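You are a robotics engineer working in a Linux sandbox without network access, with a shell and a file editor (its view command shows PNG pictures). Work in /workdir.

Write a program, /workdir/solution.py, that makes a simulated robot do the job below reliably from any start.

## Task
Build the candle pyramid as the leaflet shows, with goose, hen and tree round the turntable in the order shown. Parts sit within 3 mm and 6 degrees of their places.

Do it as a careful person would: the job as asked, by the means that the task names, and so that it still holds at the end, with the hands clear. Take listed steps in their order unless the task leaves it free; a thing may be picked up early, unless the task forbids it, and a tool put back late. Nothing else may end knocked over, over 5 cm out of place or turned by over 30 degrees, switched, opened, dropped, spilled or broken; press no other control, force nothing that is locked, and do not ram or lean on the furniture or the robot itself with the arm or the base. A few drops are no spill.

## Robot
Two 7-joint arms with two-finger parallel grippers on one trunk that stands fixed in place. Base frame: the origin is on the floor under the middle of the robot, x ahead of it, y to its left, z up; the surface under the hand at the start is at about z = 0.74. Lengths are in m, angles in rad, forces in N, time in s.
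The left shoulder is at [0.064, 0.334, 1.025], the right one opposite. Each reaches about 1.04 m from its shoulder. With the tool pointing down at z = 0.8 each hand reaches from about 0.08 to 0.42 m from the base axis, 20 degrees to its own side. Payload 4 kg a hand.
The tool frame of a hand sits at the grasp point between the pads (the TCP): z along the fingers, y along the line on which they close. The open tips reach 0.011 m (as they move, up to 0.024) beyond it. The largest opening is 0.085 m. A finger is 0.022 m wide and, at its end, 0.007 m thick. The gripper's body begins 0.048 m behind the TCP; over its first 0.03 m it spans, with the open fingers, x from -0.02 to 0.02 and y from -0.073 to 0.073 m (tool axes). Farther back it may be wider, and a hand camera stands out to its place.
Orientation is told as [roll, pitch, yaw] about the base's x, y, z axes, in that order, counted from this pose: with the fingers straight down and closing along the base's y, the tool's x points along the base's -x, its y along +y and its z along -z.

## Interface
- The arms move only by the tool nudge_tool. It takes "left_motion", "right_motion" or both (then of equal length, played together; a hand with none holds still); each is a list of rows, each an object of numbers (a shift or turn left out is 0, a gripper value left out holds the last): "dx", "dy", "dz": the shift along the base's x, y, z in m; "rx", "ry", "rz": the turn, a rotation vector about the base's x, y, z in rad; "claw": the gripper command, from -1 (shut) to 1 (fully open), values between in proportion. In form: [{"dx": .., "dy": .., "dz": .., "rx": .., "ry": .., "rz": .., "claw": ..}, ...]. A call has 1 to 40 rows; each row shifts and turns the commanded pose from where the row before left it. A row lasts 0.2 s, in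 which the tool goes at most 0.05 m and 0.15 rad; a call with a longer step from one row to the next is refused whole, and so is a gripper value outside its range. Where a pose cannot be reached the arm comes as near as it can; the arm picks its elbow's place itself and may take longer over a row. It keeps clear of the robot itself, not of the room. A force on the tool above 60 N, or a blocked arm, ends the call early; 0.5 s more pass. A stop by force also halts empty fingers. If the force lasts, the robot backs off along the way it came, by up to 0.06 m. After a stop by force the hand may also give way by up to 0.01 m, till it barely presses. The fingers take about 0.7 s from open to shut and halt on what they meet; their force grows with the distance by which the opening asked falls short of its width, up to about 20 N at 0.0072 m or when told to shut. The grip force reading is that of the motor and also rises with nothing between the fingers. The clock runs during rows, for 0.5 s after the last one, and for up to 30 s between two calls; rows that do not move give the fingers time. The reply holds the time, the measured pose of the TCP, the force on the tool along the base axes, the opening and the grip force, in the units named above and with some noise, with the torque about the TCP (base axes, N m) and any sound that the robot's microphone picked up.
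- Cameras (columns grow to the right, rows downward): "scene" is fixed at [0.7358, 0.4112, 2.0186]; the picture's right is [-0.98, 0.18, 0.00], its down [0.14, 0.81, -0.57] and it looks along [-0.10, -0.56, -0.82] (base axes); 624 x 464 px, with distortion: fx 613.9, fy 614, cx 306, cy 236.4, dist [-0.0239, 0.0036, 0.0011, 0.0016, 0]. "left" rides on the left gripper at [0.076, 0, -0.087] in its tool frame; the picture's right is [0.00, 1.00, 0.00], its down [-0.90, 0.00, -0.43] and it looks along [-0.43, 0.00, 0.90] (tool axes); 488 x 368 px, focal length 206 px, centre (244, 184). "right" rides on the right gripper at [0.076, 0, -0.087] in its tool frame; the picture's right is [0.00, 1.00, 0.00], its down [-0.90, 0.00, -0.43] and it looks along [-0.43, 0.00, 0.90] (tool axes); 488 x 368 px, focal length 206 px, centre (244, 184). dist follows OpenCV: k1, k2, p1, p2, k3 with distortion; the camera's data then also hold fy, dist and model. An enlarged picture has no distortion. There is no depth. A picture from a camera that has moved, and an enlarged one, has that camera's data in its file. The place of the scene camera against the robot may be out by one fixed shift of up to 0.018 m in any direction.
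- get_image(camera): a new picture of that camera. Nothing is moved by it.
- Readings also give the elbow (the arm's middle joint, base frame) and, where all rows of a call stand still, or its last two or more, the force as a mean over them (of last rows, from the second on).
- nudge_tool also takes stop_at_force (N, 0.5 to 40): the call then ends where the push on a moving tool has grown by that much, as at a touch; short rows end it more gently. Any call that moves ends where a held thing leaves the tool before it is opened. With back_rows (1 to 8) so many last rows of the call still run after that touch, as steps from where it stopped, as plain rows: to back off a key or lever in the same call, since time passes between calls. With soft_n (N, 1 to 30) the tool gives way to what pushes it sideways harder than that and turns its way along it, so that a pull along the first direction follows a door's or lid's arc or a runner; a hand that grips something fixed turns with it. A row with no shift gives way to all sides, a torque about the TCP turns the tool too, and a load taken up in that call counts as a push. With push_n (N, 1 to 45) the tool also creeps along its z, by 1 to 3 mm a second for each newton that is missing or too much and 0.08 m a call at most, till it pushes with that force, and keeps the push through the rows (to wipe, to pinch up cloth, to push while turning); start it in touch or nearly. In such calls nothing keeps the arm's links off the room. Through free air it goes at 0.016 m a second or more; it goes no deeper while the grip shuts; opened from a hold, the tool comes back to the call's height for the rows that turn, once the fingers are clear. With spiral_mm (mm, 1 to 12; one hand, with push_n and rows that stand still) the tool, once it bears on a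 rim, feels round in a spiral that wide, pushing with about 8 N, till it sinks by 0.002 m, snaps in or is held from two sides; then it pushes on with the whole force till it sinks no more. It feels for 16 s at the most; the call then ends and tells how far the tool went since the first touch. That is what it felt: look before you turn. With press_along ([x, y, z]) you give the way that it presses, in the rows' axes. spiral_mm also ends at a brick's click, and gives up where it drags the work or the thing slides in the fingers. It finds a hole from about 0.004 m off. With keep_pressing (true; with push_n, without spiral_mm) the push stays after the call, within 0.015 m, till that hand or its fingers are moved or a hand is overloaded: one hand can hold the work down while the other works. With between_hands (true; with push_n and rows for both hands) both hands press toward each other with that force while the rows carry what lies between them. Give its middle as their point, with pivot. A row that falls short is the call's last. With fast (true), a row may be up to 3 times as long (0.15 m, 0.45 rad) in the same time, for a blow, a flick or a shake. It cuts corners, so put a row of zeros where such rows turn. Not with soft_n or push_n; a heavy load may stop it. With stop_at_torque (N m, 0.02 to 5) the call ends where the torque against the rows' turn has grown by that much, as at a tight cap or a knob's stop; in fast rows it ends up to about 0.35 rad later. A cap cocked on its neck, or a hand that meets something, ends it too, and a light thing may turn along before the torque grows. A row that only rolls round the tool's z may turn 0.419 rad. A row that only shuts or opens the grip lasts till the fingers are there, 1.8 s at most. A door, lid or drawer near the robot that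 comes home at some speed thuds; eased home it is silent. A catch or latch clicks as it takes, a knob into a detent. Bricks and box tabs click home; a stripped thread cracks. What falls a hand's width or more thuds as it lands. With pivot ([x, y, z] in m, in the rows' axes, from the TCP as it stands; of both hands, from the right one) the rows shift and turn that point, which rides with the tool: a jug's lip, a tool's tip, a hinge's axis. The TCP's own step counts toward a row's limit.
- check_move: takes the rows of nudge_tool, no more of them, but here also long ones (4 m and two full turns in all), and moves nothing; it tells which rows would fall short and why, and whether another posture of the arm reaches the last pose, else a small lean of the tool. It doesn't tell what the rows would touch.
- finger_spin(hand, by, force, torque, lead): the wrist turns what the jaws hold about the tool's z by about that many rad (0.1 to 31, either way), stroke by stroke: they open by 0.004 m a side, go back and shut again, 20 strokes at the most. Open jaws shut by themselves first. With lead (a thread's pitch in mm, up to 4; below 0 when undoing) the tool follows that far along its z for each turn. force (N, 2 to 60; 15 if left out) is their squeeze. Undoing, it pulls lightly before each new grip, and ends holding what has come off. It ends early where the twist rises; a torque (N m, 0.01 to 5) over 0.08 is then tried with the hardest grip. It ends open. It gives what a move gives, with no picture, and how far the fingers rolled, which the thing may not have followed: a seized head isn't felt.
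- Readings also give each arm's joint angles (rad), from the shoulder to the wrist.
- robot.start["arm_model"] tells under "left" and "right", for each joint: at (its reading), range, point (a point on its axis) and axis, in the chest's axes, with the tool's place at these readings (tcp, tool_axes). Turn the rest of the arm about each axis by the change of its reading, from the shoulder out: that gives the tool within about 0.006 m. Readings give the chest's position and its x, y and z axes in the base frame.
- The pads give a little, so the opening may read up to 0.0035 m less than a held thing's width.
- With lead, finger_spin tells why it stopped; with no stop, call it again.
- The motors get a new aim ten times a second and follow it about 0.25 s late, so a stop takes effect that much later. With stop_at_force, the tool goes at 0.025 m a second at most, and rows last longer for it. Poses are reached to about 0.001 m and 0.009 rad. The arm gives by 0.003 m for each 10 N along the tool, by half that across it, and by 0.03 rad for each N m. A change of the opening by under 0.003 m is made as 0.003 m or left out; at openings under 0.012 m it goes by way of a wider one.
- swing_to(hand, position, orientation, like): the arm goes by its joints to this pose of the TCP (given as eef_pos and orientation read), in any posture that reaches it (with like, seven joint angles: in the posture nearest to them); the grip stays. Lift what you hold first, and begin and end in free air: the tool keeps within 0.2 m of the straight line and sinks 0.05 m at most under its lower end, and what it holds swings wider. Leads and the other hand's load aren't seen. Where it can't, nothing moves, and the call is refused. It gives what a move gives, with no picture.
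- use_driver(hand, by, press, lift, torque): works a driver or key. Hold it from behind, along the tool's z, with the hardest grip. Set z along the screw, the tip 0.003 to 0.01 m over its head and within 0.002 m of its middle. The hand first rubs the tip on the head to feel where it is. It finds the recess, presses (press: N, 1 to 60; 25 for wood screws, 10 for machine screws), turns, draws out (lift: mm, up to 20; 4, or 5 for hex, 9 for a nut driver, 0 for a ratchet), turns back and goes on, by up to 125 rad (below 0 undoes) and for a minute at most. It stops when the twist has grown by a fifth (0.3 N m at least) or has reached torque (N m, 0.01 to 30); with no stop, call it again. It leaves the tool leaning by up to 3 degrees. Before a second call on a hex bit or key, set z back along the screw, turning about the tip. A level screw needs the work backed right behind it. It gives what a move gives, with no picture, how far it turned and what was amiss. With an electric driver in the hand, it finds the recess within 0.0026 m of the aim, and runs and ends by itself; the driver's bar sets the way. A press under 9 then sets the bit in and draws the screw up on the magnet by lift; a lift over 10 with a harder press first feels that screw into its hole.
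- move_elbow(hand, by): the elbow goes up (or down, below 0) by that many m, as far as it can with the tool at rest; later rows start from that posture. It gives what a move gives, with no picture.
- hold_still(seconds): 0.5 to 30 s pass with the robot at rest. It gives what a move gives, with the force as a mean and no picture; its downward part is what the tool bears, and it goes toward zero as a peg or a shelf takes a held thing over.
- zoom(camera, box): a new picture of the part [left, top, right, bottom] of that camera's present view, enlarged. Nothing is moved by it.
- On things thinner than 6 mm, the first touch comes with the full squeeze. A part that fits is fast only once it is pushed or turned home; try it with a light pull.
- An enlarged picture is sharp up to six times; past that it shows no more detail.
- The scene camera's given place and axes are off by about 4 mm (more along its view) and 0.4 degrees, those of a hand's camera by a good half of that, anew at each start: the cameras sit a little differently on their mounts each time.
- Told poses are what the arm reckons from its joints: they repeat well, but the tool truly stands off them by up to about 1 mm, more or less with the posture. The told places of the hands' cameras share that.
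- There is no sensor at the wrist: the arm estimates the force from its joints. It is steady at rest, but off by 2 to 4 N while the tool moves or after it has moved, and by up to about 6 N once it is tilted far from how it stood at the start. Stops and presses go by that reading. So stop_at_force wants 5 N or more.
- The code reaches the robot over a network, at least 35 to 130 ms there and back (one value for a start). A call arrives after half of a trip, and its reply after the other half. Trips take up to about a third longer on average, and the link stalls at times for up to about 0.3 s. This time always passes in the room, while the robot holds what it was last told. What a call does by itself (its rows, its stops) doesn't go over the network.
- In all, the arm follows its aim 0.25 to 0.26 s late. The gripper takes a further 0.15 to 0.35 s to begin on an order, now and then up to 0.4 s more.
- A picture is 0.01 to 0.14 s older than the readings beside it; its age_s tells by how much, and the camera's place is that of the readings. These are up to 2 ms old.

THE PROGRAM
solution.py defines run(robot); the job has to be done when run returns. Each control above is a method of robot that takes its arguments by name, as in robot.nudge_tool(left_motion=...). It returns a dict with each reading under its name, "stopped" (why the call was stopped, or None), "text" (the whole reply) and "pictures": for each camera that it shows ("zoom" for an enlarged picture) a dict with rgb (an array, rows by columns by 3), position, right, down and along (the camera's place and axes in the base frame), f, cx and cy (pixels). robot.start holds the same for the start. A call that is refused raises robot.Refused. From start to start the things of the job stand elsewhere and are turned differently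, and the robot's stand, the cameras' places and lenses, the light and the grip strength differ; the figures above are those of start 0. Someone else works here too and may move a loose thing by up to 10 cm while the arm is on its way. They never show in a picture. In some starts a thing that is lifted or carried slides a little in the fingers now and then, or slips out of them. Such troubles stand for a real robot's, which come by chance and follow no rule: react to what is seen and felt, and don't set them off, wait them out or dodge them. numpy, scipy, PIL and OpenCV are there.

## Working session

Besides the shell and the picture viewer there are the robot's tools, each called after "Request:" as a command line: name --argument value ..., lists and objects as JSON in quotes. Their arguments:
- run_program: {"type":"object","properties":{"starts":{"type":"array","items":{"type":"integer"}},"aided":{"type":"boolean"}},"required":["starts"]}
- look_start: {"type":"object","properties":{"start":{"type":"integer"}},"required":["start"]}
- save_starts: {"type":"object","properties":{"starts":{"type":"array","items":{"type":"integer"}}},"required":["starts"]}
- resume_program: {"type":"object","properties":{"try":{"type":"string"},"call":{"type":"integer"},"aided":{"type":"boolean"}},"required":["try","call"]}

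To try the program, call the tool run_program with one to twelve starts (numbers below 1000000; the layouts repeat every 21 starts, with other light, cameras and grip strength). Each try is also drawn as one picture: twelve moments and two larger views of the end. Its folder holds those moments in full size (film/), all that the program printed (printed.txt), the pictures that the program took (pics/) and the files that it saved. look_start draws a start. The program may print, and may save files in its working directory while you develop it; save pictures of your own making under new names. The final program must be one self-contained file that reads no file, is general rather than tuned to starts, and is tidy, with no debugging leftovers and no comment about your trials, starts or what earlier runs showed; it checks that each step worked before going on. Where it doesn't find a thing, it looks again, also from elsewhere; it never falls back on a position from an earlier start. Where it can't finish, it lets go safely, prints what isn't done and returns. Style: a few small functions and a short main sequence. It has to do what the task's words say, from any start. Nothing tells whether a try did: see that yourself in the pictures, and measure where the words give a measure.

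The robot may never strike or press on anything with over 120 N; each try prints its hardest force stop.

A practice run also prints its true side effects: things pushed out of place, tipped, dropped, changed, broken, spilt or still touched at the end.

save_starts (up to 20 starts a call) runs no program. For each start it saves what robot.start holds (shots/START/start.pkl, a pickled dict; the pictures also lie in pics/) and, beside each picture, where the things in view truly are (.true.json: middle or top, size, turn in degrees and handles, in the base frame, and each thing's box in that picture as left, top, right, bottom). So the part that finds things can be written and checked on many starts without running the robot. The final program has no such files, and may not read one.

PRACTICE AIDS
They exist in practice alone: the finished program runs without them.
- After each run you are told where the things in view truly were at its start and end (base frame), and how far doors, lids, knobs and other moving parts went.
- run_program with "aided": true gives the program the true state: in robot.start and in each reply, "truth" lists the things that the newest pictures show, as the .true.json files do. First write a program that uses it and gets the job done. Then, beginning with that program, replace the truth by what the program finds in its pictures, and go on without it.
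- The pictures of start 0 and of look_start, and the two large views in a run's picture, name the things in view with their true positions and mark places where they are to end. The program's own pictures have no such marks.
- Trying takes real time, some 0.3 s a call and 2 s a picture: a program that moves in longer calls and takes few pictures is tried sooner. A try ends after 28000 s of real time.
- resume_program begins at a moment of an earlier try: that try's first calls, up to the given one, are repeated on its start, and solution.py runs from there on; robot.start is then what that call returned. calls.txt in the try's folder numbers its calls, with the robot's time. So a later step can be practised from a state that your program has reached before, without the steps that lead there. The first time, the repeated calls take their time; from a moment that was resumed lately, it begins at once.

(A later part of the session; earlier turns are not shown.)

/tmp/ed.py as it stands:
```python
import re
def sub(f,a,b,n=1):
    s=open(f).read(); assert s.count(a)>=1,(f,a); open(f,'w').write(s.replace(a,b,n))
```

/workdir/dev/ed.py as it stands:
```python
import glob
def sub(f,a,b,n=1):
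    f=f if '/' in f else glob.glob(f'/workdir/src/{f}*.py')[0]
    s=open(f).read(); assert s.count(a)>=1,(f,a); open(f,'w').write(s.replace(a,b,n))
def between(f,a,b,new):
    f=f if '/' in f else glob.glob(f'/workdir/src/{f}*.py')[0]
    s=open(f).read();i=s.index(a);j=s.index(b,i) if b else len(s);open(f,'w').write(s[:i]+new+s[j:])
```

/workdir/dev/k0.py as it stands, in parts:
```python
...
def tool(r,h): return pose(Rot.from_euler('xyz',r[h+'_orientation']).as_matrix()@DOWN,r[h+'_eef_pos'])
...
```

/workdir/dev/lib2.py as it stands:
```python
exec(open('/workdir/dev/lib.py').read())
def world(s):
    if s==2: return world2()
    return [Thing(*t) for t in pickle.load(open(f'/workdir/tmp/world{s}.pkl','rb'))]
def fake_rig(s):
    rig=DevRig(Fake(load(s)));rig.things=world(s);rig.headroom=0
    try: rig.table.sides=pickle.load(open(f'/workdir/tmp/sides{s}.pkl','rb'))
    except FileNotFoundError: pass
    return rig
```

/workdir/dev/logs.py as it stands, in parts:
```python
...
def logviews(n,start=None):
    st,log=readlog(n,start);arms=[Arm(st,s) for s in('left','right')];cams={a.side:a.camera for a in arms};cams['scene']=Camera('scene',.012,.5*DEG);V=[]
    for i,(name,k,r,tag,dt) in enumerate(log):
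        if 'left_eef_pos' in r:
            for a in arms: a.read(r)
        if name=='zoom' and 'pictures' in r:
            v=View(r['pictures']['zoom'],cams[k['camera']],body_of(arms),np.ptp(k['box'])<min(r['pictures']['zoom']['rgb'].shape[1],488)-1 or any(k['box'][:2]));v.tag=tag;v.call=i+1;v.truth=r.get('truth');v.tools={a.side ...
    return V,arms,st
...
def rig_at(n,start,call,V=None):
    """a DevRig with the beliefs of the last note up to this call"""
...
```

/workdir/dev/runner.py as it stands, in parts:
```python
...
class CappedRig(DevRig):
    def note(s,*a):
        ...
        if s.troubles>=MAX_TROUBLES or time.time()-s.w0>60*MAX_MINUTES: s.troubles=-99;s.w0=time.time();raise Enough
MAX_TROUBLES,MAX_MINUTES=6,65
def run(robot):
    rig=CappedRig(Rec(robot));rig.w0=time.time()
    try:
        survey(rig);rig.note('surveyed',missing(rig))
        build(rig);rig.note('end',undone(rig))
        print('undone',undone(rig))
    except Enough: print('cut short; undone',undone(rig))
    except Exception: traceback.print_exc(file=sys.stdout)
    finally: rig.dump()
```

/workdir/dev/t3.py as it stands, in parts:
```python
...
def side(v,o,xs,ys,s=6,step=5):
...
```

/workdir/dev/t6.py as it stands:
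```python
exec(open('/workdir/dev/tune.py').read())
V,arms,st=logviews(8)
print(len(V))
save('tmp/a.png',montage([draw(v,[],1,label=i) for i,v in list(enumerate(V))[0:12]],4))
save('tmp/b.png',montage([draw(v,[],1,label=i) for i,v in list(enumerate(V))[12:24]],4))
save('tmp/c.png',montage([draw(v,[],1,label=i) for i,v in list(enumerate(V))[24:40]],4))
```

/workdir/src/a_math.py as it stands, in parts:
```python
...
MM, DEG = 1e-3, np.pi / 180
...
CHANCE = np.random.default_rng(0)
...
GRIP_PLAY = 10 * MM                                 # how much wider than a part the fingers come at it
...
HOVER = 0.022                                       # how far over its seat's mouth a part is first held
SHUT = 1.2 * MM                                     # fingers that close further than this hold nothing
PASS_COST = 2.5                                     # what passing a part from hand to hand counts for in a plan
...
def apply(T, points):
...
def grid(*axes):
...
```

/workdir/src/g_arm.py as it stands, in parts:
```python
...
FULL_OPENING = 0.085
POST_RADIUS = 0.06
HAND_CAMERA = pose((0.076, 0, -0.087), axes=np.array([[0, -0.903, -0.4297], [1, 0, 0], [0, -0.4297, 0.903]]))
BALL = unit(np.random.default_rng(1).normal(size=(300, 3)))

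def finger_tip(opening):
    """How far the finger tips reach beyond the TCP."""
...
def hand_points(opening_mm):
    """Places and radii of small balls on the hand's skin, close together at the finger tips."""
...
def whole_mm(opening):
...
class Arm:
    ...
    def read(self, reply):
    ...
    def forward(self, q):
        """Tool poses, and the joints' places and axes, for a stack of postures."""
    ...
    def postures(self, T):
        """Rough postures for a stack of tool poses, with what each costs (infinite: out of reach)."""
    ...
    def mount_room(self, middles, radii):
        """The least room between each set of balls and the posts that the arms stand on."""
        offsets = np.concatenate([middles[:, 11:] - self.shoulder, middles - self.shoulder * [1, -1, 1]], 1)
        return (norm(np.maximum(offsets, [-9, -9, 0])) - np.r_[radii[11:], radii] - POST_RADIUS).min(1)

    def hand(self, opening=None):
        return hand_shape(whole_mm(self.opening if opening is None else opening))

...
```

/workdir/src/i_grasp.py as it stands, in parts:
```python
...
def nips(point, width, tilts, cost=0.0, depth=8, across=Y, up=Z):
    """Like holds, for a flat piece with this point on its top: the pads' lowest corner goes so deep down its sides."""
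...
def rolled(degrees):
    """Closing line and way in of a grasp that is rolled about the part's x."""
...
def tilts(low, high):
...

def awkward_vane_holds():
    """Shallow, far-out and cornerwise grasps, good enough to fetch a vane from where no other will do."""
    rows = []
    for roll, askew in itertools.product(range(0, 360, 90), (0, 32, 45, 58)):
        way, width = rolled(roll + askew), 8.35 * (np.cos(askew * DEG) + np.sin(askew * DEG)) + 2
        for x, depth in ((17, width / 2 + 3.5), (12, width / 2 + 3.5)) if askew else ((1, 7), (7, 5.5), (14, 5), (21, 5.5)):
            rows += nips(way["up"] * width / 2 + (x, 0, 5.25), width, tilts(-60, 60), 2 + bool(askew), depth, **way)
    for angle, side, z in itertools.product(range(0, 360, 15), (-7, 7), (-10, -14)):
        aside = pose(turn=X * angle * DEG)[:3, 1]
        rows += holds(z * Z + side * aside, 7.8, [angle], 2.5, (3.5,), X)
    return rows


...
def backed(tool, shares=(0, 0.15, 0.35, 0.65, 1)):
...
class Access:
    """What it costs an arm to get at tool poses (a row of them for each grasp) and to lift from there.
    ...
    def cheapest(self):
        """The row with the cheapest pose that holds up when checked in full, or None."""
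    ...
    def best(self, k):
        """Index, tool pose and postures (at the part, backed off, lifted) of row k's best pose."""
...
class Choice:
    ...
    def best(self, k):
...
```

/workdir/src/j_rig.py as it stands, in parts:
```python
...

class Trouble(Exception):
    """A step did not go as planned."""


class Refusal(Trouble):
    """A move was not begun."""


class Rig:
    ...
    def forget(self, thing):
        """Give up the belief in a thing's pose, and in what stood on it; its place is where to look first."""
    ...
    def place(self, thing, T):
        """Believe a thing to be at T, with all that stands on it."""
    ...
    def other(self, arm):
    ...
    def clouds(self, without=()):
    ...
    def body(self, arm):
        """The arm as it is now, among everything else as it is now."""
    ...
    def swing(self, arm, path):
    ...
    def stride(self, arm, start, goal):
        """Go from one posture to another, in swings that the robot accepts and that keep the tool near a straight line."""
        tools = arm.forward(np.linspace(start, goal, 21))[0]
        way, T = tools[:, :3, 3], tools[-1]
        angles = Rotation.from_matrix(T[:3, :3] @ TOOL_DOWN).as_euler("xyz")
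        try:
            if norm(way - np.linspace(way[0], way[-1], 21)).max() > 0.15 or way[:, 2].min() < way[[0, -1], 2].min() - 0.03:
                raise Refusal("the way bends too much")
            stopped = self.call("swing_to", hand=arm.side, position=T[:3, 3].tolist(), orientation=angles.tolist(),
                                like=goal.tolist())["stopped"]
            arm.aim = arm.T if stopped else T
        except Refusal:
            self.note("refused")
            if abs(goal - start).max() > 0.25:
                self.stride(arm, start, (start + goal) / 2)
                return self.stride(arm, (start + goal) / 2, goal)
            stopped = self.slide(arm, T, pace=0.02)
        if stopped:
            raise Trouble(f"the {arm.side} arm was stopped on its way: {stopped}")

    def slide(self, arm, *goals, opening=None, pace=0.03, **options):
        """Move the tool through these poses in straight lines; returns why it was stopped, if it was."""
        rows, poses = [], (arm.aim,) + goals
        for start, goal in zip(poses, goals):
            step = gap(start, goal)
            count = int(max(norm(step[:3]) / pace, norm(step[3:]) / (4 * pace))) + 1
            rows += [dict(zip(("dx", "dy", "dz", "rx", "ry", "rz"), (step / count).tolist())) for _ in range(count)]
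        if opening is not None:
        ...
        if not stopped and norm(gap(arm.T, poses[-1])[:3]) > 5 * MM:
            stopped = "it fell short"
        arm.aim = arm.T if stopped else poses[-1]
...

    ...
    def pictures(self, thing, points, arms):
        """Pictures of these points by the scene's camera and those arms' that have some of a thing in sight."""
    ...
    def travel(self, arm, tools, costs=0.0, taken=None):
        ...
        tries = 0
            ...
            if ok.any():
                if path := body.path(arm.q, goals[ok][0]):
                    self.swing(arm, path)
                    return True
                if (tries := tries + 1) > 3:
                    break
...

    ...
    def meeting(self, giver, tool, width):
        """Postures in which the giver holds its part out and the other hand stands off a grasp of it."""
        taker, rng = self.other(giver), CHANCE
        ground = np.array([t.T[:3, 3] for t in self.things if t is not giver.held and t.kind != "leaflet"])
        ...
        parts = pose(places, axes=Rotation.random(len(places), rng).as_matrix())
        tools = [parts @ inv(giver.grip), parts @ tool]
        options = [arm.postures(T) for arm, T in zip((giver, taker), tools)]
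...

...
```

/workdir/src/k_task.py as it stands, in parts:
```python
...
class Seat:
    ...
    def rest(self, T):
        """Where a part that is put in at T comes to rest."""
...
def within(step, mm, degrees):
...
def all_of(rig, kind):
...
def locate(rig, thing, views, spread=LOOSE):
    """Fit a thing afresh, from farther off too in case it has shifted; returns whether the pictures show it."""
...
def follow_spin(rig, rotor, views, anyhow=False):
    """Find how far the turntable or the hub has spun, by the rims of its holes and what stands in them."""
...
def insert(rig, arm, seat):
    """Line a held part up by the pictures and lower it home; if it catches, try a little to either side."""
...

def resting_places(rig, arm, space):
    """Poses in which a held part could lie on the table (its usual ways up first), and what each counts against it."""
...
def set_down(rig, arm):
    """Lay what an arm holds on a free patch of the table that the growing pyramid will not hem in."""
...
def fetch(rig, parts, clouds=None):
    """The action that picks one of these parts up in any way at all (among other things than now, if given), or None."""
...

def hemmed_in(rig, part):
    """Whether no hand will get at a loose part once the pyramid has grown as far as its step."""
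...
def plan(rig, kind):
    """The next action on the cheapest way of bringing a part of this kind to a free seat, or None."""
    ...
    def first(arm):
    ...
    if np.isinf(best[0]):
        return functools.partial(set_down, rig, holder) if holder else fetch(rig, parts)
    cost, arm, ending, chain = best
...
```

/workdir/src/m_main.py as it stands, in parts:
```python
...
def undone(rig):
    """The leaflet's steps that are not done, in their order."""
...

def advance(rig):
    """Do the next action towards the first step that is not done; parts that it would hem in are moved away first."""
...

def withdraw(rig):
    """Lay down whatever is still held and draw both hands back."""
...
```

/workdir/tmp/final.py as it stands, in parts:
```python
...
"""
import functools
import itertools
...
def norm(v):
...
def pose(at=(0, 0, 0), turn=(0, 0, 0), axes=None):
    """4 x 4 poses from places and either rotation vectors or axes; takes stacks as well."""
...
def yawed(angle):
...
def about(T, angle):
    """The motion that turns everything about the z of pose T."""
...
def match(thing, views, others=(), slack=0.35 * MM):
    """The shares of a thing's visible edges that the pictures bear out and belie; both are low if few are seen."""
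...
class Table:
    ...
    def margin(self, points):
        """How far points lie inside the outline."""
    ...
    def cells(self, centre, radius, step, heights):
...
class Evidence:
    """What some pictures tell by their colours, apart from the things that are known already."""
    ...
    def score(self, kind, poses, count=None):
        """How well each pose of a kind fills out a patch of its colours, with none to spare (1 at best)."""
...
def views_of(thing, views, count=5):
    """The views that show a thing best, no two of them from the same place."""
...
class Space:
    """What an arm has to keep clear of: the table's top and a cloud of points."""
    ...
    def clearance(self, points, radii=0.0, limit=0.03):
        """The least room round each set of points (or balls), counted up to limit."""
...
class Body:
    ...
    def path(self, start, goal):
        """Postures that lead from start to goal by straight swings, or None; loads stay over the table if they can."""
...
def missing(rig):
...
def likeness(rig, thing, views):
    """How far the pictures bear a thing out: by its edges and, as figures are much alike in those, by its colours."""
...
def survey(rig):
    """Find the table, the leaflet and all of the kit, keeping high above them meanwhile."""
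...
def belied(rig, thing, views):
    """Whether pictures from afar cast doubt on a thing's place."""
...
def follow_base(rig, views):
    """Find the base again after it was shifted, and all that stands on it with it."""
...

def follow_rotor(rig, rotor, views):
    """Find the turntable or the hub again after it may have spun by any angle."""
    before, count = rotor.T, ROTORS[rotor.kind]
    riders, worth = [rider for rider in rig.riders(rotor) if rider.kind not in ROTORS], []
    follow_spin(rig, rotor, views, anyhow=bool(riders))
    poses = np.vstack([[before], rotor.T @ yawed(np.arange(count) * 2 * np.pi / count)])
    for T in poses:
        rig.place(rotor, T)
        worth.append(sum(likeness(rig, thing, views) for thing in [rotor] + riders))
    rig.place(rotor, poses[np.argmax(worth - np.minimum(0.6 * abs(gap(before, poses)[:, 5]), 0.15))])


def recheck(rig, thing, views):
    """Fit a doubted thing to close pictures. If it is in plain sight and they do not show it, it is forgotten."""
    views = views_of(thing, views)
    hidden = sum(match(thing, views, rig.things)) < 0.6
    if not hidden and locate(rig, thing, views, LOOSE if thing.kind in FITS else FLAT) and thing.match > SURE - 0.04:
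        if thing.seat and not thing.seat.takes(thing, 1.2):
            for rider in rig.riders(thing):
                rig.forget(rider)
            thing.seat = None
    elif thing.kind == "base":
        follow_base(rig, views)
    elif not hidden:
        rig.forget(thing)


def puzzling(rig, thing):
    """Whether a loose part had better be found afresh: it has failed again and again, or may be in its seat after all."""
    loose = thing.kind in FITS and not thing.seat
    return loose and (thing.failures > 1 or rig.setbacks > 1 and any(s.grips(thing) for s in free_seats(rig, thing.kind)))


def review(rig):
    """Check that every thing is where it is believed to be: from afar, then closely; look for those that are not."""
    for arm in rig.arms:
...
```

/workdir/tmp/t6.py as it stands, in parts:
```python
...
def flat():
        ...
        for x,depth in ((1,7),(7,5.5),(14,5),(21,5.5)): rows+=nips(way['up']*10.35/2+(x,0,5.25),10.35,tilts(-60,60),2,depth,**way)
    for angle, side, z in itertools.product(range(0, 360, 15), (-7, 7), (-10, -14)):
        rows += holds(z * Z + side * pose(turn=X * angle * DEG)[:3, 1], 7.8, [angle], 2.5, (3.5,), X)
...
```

View /workdir/tmp/v.png

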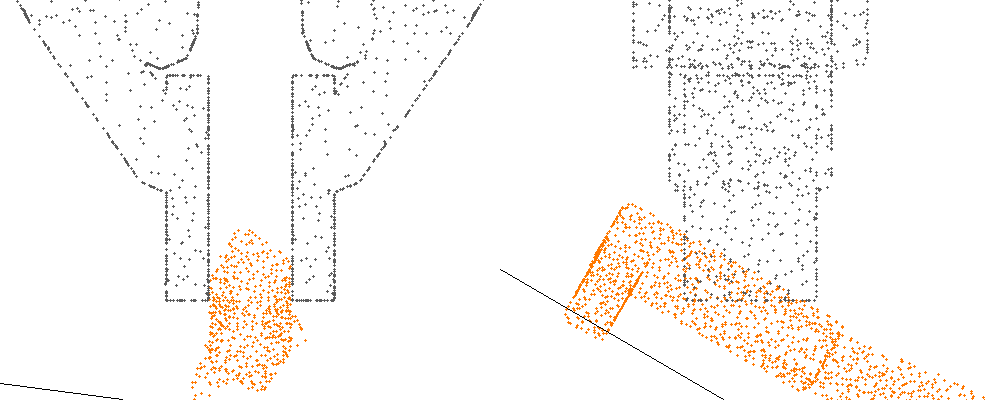

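```bash
cd /workdir; export OPENBLAS_NUM_THREADS=1; cat > tmp/e1.py <<'E'
import sys;sys.path.insert(0,'dev')
from ed import *
sub('g_arm','POST_RADIUS = 0.06\n','POST_RADIUS = 0.06\nMAST, MAST_RADIUS = np.array([-0.05, 0]), 0.1\n')
between('g_arm','        """The least room between each set of balls and the posts','    def hand(self','''        """The least room between each set of balls and the robot's mast or the posts that the arms stand on."""
        offsets = np.concatenate([middles[:, 11:] - self.shoulder, middles - self.shoulder * [1, -1, 1]], 1)
        posts = norm(np.maximum(offsets, [-9, -9, 0])) - np.r_[radii[11:], radii] - POST_RADIUS
        return np.minimum(posts.min(1), (norm(middles[..., :2] - MAST) - radii - MAST_RADIUS).min(1))

''')
sub('j_rig','''    """A move was not begun."""''','''    """The robot would not make a move, or not all of it."""''')
sub('j_rig','''            stopped = self.slide(arm, T, pace=0.02)
        if stopped:''','''            if (stopped := self.slide(arm, T, pace=0.02)) == SHORT:
                raise
        if stopped:''')
sub('j_rig','stopped = "it fell short"','stopped = SHORT')
sub('j_rig','class Trouble(Exception):','SHORT = "it fell short"\n\n\nclass Trouble(Exception):')
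sub('j_rig','''                if path := body.path(arm.q, goals[ok][0]):
                    self.swing(arm, path)
                    return True
''','''                with contextlib.suppress(Refusal):
                    if path := body.path(arm.q, goals[ok][0]):
                        self.swing(arm, path)
                        return True
''')
sub('a_math','import functools','import contextlib\nimport functools')
between('j_rig','        taker, rng = self.other(giver), CHANCE','        tools = [parts @ inv(giver.grip)','''        taker = self.other(giver)
        places = self.table.cells(giver.shoulder, 0.95, 0.02, np.arange(0.1, 0.37, 0.02))
        odds = (0.001 + np.clip(self.table.margin(places), 0, 0.14)) ** 2 * (1e-6 + (norm(places - taker.shoulder) < 0.95))
        places = CHANCE.choice(places, 6000, p=odds / odds.sum())
        parts = pose(places, axes=Rotation.random(len(places), CHANCE).as_matrix())
''')
between('i_grasp','def awkward_vane_holds():','    for angle, side, z in itertools','''def awkward_vane_holds():
    """Shallow, far-out and cornerwise grasps, good enough to fetch a vane from where no other will do."""
    rows = []
    for roll, askew in itertools.product(range(0, 360, 90), (0, 32, 45, 58)):
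        way, width = rolled(roll + askew), 8.35 * (np.cos(askew * DEG) + np.sin(askew * DEG)) + 2
        flat = [(1, 7, 2), (7, 5.5, 2), (14, 5, 2), (21, 5.5, 2)]
        cornerwise = [(x, width / 2 + past, 5.5 - 0.3 * past + 0.02 * abs(askew - 45)) for x in (11, 17) for past in (6.5, 8.5)]
        for x, depth, cost in cornerwise if askew else flat:
            rows += nips(way["up"] * width / 2 + (x, 0, 5.25), width, tilts(-60, 60), cost, depth, **way)
''')
between('l_survey','def follow_rotor(rig, rotor, views):','def puzzling','''def follow_rotor(rig, rotor, views):
    """Find the turntable or the hub again after it may have spun by any angle; the one does not take the other along."""
    before, count, worth = rotor.T, ROTORS[rotor.kind], []
    riders, hubs = ([(t, t.T) for t in rig.riders(rotor) if (t.kind in ROTORS) is spins] for spins in (False, True))
    follow_spin(rig, rotor, views, anyhow=bool(riders))
    poses = [before, *rotor.T @ yawed(np.arange(count) * 2 * np.pi / count)]
    if riders and rotor.kind == "turntable":
        turns = about(before, np.arange(-180, 180, 2) * DEG)
        colours = Evidence(views, [t for t in rig.things if t.kind in ("yoke", "column")], rig.table)
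        poses.append(turns[sum(colours.score(t.kind, turns @ T) for t, T in riders).argmax()] @ before)
    for T in poses:
        rig.place(rotor, T)
        worth.append(sum(likeness(rig, thing, views) for thing in [rotor] + [t for t, _ in riders]))
    rig.note("riders", rotor, worth, gap(before, np.array(poses))[:, 5] / DEG)
    rig.place(rotor, poses[np.argmax(worth - np.minimum(0.6 * abs(gap(before, np.array(poses))[:, 5]), 0.15))])
    for hub, T in hubs:
        rig.place(hub, T)


def recheck(rig, thing, views):
    """Fit a doubted thing to close pictures. If it is in plain sight and they do not show it, it is forgotten."""
    views, seat = views_of(thing, views), thing.seat
    hidden = sum(match(thing, views, rig.things)) < 0.6
    if not hidden and locate(rig, thing, views, LOOSE if thing.kind in FITS else FLAT) and (seat or thing.match > SURE - 0.04):
        if seat and not within(gap(seat.rest(thing.T), thing.T), 7, 15):
            for rider in rig.riders(thing):
                rig.forget(rider)
            thing.seat = None
    elif thing.kind == "base":
        follow_base(rig, views)
    elif not hidden:
        rig.forget(thing)


''')
between('m_main','def advance(rig):','def withdraw','''def due(rig):
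    """The steps to work on: any that have come undone since they were finished, and the one that the work has reached."""
    reached = max([STEPS.index(thing.kind) for thing in rig.things if thing.seat], default=0)
    return undone(rig)[:1 + sum(STEPS.index(kind) < reached for kind in undone(rig))]


def advance(rig):
    """Do the next action towards the first step that is due; parts that it would hem in are moved away first."""
    kinds, holder = due(rig), rig.holder()
    if holder and (holder.held.kind not in kinds or holder.held.failures > 2 and CHANCE.random() < 0.5):
        return set_down(rig, holder)
    later = [t for t in rig.things if t.kind in undone(rig)[len(kinds):] and not t.seat and t.failures < 3]
    rescues = (fetch(rig, [part]) for part in later if not holder and rig.setbacks < 4 and hemmed_in(rig, part))
    plans = (plan(rig, kind) for kind in ([holder.held.kind] if holder else kinds))
    if not (action := next(filter(None, itertools.chain(rescues, plans)), None)):
        for part in all_of(rig, kinds[0]):
            part.failures += 1
        raise Trouble(f"no way was found to bring a {kinds[0]} to its place")
    action()


def build(rig):
    """Work through the steps, looking everything over after each setback and at the end."""
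    unsure, most, actions = False, 0, 0
    while actions + 3 * rig.setbacks < PATIENCE:
        try:
            if not rig.things:
                survey(rig)
            elif unsure or not undone(rig):
                review(rig)
                if not undone(rig):
                    return
            unsure, actions = False, actions + 1
            advance(rig)
        except Trouble as trouble:
            print(f"Setback: {trouble}.")
            rig.note("trouble", trouble)
            unsure, rig.headroom, rig.setbacks = True, 0, rig.setbacks + 1
            if rig.part:
                rig.part.failures += 1
        if (seated := sum(bool(thing.seat) for thing in rig.things)) > most:
            most, actions, rig.setbacks = seated, 0, 0


''')
sub('m_main','''    try:
        survey(rig)
        build(rig)
    except Trouble as trouble:
        print(f"Stopped: {trouble}.")
''','''    build(rig)
''')
sub('/workdir/dev/runner.py',"        survey(rig);rig.note('surveyed',missing(rig))\n","")
sub('/workdir/dev/runner.py',"MAX_TROUBLES,MAX_MINUTES=6,65","MAX_TROUBLES,MAX_MINUTES=7,75")
E
python3 tmp/e1.py; cat > tmp/t7.py <<'E'
exec(open('/workdir/dev/logs.py').read())
V,arms,st=logviews(17,37)
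for call,ns in ((733,[v.n for v in []]),):
    rig=rig_at(17,37,730,V);far=[v for v in V if 737<v.call<744];near=[v for v in V if 744<v.call<761]
    for views in (far,near):
        for k in ('turntable','hub'):
            r=all_of(rig,k)[0];follow_rotor(rig,r,views_of(r,views))
        print([(t.kind,belied(rig,t,far)) for t in rig.things if t.seat and t.kind in FIGURES+('hub','turntable')])
    for t in [t for t in rig.things if t.kind in FIGURES]: recheck(rig,t,near);print(t.kind,t in rig.things,bool(t.seat))
del V
rig=rig_at(17,35,800);g=rig.holder();print(g.side,g.held.T[:3,3])
for i in range(3):
    a=plan(rig,'vane');t0=time.time()
    try: m=rig.meeting(g,a.args[3],a.args[2]);print(a.func.__name__,g.forward(m[0][None])[0][0][:3,3],time.time()-t0)
    except Trouble as e: print(e)
    rig.setbacks+=1
E
timeout 500 python3 tmp/t7.py | cut -c1-190
```

```text
0 t=0 c=0 spun turntable(0.00) -160 1.211
0 t=0 c=1 riders turntable(0.00) [0.1536 0.42 1.316 0.4793 3.477] [   0.     -159.9993  -39.9998   79.9996  -29.9999]
0 t=0 c=2 riders hub(0.00) [3.751 3.751 2.657 2.973 2.448 2.897 2.445] [   0.       0.      59.926  119.852  179.778 -119.852  -59.926]
[('turntable', False), ('hub', False), ('tree', False), ('hen', False), ('goose', False)]
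0 t=0 c=4 riders turntable(0.00) [3.443 3.443 0.8437 1.512 3.443] [   0.        0.      119.9995 -119.9995    0.    ]
0 t=0 c=5 riders hub(0.00) [3.895 3.895 2.556 3.073 2.692 2.961 2.787] [   0.       0.      59.926  119.852  179.778 -119.852  -59.926]
[('turntable', False), ('hub', False), ('tree', False), ('hen', False), ('goose', False)]
0 t=0 c=5 locate tree(0.92) v?,?,? 0 [-0.5 1.0 -0.1 | 1.5 0.3 0.6]Traceback (most recent call last):
  File "/workdir/tmp/t7.py", line 9, in <module>
    for t in [t for t in rig.things if t.kind in FIGURES]: recheck(rig,t,near);print(t.kind,t in rig.things,bool(t.seat))
                                                           ~~~~~~~^^^^^^^^^^^^
  File "/workdir/src/l_survey.py", line 215, in recheck
    if not hidden and locate(rig, thing, views, LOOSE if thing.kind in FITS else FLAT) and (seat or thing.match > SURE - 0.04):
                      ~~~~~~^^^^^^^^^^^^^^^^^^^^^^^^^^^^^^^^^^^^^^^^^^^^^^^^^^^^^^^^^^
  File "/workdir/src/k_task.py", line 118, in locate
    rig.note("locate", best, views, count, gap(thing.T, best.T))
    ~~~~~~~~^^^^^^^^^^^^^^^^^^^^^^^^^^^^^^^^^^^^^^^^^^^^^^^^^^^^
  File "<string>", line 43, in note
AttributeError: 'View' object has no attribute 'n'
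```

```bash
cd /workdir; export OPENBLAS_NUM_THREADS=1; sed -i 's/v.tag=tag;/v.tag=tag;v.n=len(V);/' dev/logs.py; timeout 500 python3 tmp/t7.py | cut -c1-190 | tail -n 10; sed -i 's/^corner=.*/corner=[r for r in awkward_vane_holds() if r[1]>.012 and aligned(*r)]/; s/,.tw14.:twisted(reg,14,0).*,.corner.:corner/,"corner":corner/' tmp/t6.py; timeout 300 python3 tmp/t6.py
```

```text
hen True True
0 t=0 c=5 locate goose(0.86) v357,354,353 0 [-0.1 -0.7 0.3 | -0.5 -0.3 -1.1]
goose True True
left [0.6467 0.5816 0.7867]
0 t=0 c=3 plan vane 4.706 left [197 183] [0.0105 0.0025] 0
hand_over [0.6336 0.2996 0.873 ] 0.3054046630859375
0 t=0 c=3 plan vane 4.91 left [197 184] [0.0105 0.0025] 0
hand_over [0.6149 0.2888 0.9628] 0.2033977508544922
0 t=0 c=4 plan vane 5.247 left [197 184] [0.0105 0.0025] 0
hand_over [0.6664 0.276  0.9971] 0.5018959045410156
61 [0.91 0.89 0.83 0.83 0.83 0.82 0.81 0.78 0.78 0.77 0.75 0.75 0.75 0.73 0.73 0.72 0.71 0.7  0.7  0.68 0.68 0.68 0.68 0.67]
{'reg': 197, 'flat': 286, 'corner': 308}
reg 37; flat 34; corner 33; 
0.65 reg 1.00 flat 1.00 corner 1.00  | corner alone 1.0 ####################################
0.7 reg 1.00 flat 1.00 corner 1.00  | corner alone 0.92 ####################################
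0.75 reg 1.00 flat 1.00 corner 1.00  | corner alone 0.86 ####################################
0.8 reg 0.92 flat 0.97 corner 1.00  | corner alone 0.72 ####..#######.######################
0.85 reg 0.67 flat 0.72 corner 0.83  | corner alone 0.58 ###............#####################
0.9 reg 0.61 flat 0.67 corner 0.75  | corner alone 0.44 ##..............####################
```

```bash
cd /workdir; export OPENBLAS_NUM_THREADS=1; sed -n 40,95p src/a_math.py; cat > tmp/e1.py <<'E'
import sys;sys.path.insert(0,'dev')
from ed import *
sub('k_task','def resting_places(rig, arm, space):','''def raking(rig, part):
    """The action that draws a lying part over the table towards an arm, for when no grasp of it is in reach; or None."""
    skin, (points, radii), options = apply(part.T, part.shape.skin[:, :3]), hand_points(whole_mm(RAKE + GRIP_PLAY)), []
    if part.T[2, 2] > 0.8 or skin[:, 2].min() > rig.table.height + 6 * MM:
        return None
    middle, space, own = np.r_[skin.mean(0)[:2], rig.table.height], Space(rig.table.height, rig.clouds([part])), Space(-1, [skin])
    beyond, tilt, roll = grid(np.arange(0.02, 0.09, 0.006), np.arange(15, 50, 10) * DEG, (0, np.pi)).T
    prongs = (pose(np.outer(beyond, X) + np.outer(3.5 * MM + 0.011 * np.sin(tilt), Z), -np.outer(tilt, Y))
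              @ pose(axes=TOOL_DOWN) @ yawed(roll) @ pose(-finger_tip(RAKE + GRIP_PLAY) * Z))
    for arm, veer, length in itertools.product(rig.arms, np.arange(-60, 61, 20) * DEG, (0.13, 0.08)):
        heading = pose(middle) @ yawed(np.arctan2(*(middle - arm.shoulder)[1::-1]) + veer)
        pull, tools = -length * heading[:3, 0], heading @ prongs
        if space.tree.query(skin[::5] + np.linspace(0.2, 0.85, 5)[:, None, None] * pull)[0].min() > 4 * MM:
            clear = own.clearance(apply(tools[:, None] @ backed(np.eye(4)), points), radii, 0.005).min(1) > 4 * MM
            costs = np.where(clear, 30 * (beyond - length * np.cos(veer)) + tilt, np.inf)
            access = Access(arm, space, tools[None], [RAKE], pull, costs + rig.setbacks * CHANCE.random())
            if access.cheapest() is not None:
                options.append((access.cost.min(), functools.partial(rake, rig, arm, part, pull, *access.best(0)[1:])))
    return min(options, key=lambda option: option[0], default=(0, None))[1]


def rake(rig, arm, part, pull, tool, postures):
    """Lower the half-open fingers behind a part and draw it along; where it has got to has then to be seen."""
    rig.slide(arm, opening=RAKE + GRIP_PLAY)
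    rig.go(arm, postures[1], postures[::2])
    stopped = rig.slide(arm, tool, pose(pull) @ tool, pace=0.005, stop_at_force=10)
    rig.note("raked", stopped, pull, tool[:3, 2])
    part.T = pose(0.5 * pull) @ part.T
    rig.forget(part)
    rig.slide(arm, pose(0.05 * Z) @ arm.aim, pace=0.01)


def resting_places(rig, arm, space):''')
sub('a_math','SHUT = 1.2 * MM ','RAKE = 0.036                                        # how far apart the fingers are as they draw a part nearer\nSHUT = 1.2 * MM ')
sub('k_task','''        return functools.partial(set_down, rig, holder) if holder else fetch(rig, parts)''','''        return functools.partial(set_down, rig, holder) if holder else recover(rig, parts)''')
sub('k_task','def hemmed_in(rig, part):','''def recover(rig, parts):
    """The action that gets one of these parts out of an awkward place, or None."""
    return fetch(rig, parts) or next(filter(None, (raking(rig, part) for part in parts)), None)


def hemmed_in(rig, part):''')
sub('m_main','rescues = (fetch(rig, [part])','rescues = (recover(rig, [part])')
sub('m_main','elif unsure or not undone(rig):','elif unsure or rig.leads or not undone(rig):')
E
python3 tmp/e1.py; cat > tmp/t8.py <<'E'
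src=open('/workdir/dev/f1.py').read().split('for s in eval')[0];exec(src)
for s in (1,3,10,15,16,9,11,18):
    rig=fake_rig(s);L=[t for t in all_of(rig,'vane') if t.T[2,2]<.8];L.sort(key=lambda t:-min(norm(t.T[:3,3]-a.shoulder) for a in rig.arms));out=[]
    for v in L[:3]:
        f=fetch(rig,[v]);t0=time.time();a=raking(rig,v)
        out.append(f"{v.T[:2,3].round(2)} fetch {f and round(f.args[3]*1000,1)} rake {a and (a.args[1].side[0],a.args[3][:2].round(2).tolist(),round(float(a.args[4][2,2]),2))} {time.time()-t0:.0f}s")
    print(s,' | '.join(out),flush=True)
a and a()
E
timeout 550 python3 tmp/t8.py
```

```text
def unit(v):
    return np.asarray(v, float) / np.maximum(norm(v), 1e-12)[..., None]


def pose(at=(0, 0, 0), turn=(0, 0, 0), axes=None):
    """4 x 4 poses from places and either rotation vectors or axes; takes stacks as well."""
    if axes is None:
        turn = np.array(turn, float)
        axes = Rotation.from_rotvec(turn.reshape(-1, 3)).as_matrix().reshape(turn.shape + (3,))
    T = np.zeros(np.broadcast_shapes(np.shape(at)[:-1], np.shape(axes)[:-2]) + (4, 4))
    T[..., :3, :3], T[..., :3, 3], T[..., 3, 3] = axes, at, 1
    return T


def yawed(angle):
    return pose(turn=np.multiply.outer(angle, Z))


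def inv(T):
    back = np.swapaxes(T[..., :3, :3], -1, -2)
    return pose(-(back @ T[..., :3, 3:])[..., 0], axes=back)


def apply(T, points):
    return points @ np.swapaxes(T[..., :3, :3], -1, -2) + T[..., None, :3, 3]


def gap(A, B):
    """Shift and rotation vector, in base axes, that take pose A to pose B."""
    R = B[..., :3, :3] @ np.swapaxes(A[..., :3, :3], -1, -2)
    turn = Rotation.from_matrix(R.reshape(-1, 3, 3)).as_rotvec().reshape(R.shape[:-1])
    return np.concatenate([B[..., :3, 3] - A[..., :3, 3], turn], -1)


def moved(T, step):
    """Pose T after a shift and a turn about its own origin, both in base axes."""
    return pose(T[..., :3, 3] + step[..., :3], axes=pose(turn=step[..., 3:])[..., :3, :3] @ T[..., :3, :3])


def about(T, angle):
    """The motion that turns everything about the z of pose T."""
    return T @ yawed(angle) @ inv(T)


def polar(radius, degrees, z=0):
    a = np.asarray(degrees) * DEG
    return np.stack(np.broadcast_arrays(radius * np.cos(a), radius * np.sin(a), z), -1)


def grid(*axes):
    return np.stack(np.meshgrid(*axes, indexing="ij"), -1).reshape(-1, len(axes)).astype(float)
1 [0.8  0.07] fetch 10.4 rake None 1s | [ 0.8  -0.45] fetch 10.5 rake ('r', [-0.13, -0.03], -0.97) 5s
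3 [ 0.87 -0.14] fetch 10.5 rake ('r', [-0.08, -0.01], -0.82) 3s | [ 0.64 -0.41] fetch 10.5 rake ('r', [-0.13, 0.02], -0.97) 5s
10 [ 0.73 -0.44] fetch 10.5 rake ('r', [-0.13, -0.02], -0.97) 2s | [ 0.66 -0.19] fetch 10.5 rake None 2s | [ 0.55 -0.17] fetch 10.5 rake ('l', [-0.11, 0.06], -0.97) 8s
15 [0.93 0.06] fetch 10.5 rake ('r', [-0.1, -0.09], -0.71) 4s | [ 0.87 -0.2 ] fetch None rake ('r', [-0.08, -0.02], -0.82) 3s | [ 0.83 -0.42] fetch 10.5 rake ('r', [-0.08, -0.02], -0.97) 2s
16 [0.87 0.36] fetch 13.5 rake ('l', [-0.06, -0.06], -0.71) 2s | [0.7  0.66] fetch 10.5 rake ('l', [-0.08, -0.01], -0.97) 2s | [0.67 0.32] fetch 10.5 rake None 2s
9 [ 0.59 -0.65] fetch 10.5 rake ('r', [-0.12, -0.05], -0.97) 5s | [ 0.25 -0.85] fetch 10.5 rake ('r', [-0.03, 0.07], -0.97) 4s
11 [ 0.28 -0.81] fetch 10.5 rake ('r', [-0.03, 0.07], -0.97) 2s | [ 0.21 -0.78] fetch 10.5 rake ('r', [-0.0, 0.13], -0.97) 5s | [ 0.34 -0.43] fetch 10.4 rake ('l', [-0.01, 0.13], -0.82) 8s
18 [ 0.78 -0.44] fetch 10.4 rake ('r', [-0.08, 0.01], -0.97) 3s | [ 0.61 -0.09] fetch 10.5 rake ('l', [-0.12, 0.04], -0.97) 5s | [ 0.62 -0.38] fetch 10.5 rake ('r', [-0.13, -0.03], -0.97) 3s
```

```bash
cd /workdir && ls && wc -l src/*.py && cat dev/runner.py
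```

```text
__pycache__
dev
kin_probe.py
notes.txt
pics
runs
shots
solution.py
src
start0
tmp
tools.py
    93 src/a_math.py
   129 src/b_solid.py
   117 src/c_shapes.py
   109 src/d_view.py
    93 src/e_fit.py
   311 src/f_find.py
   174 src/g_arm.py
    99 src/h_path.py
   256 src/i_grasp.py
   240 src/j_rig.py
   540 src/k_task.py
   254 src/l_survey.py
    72 src/m_main.py
  2487 total
import os
os.environ['OPENBLAS_NUM_THREADS']='1'
exec(open('/workdir/dev/lib.py').read())
import traceback
class Enough(Exception): pass
class CappedRig(DevRig):
    def note(s,*a):
        DevRig.note(s,*a)
        s.troubles=getattr(s,'troubles',0)+(a[0]=='trouble')
        if s.troubles>=MAX_TROUBLES or time.time()-s.w0>60*MAX_MINUTES: s.troubles=-99;s.w0=time.time();raise Enough
MAX_TROUBLES,MAX_MINUTES=7,75
def run(robot):
    rig=CappedRig(Rec(robot));rig.w0=time.time()
    try:
        build(rig);rig.note('end',undone(rig))
        print('undone',undone(rig))
    except Enough: print('cut short; undone',undone(rig))
    except Exception: traceback.print_exc(file=sys.stdout)
    finally: rig.dump()
```

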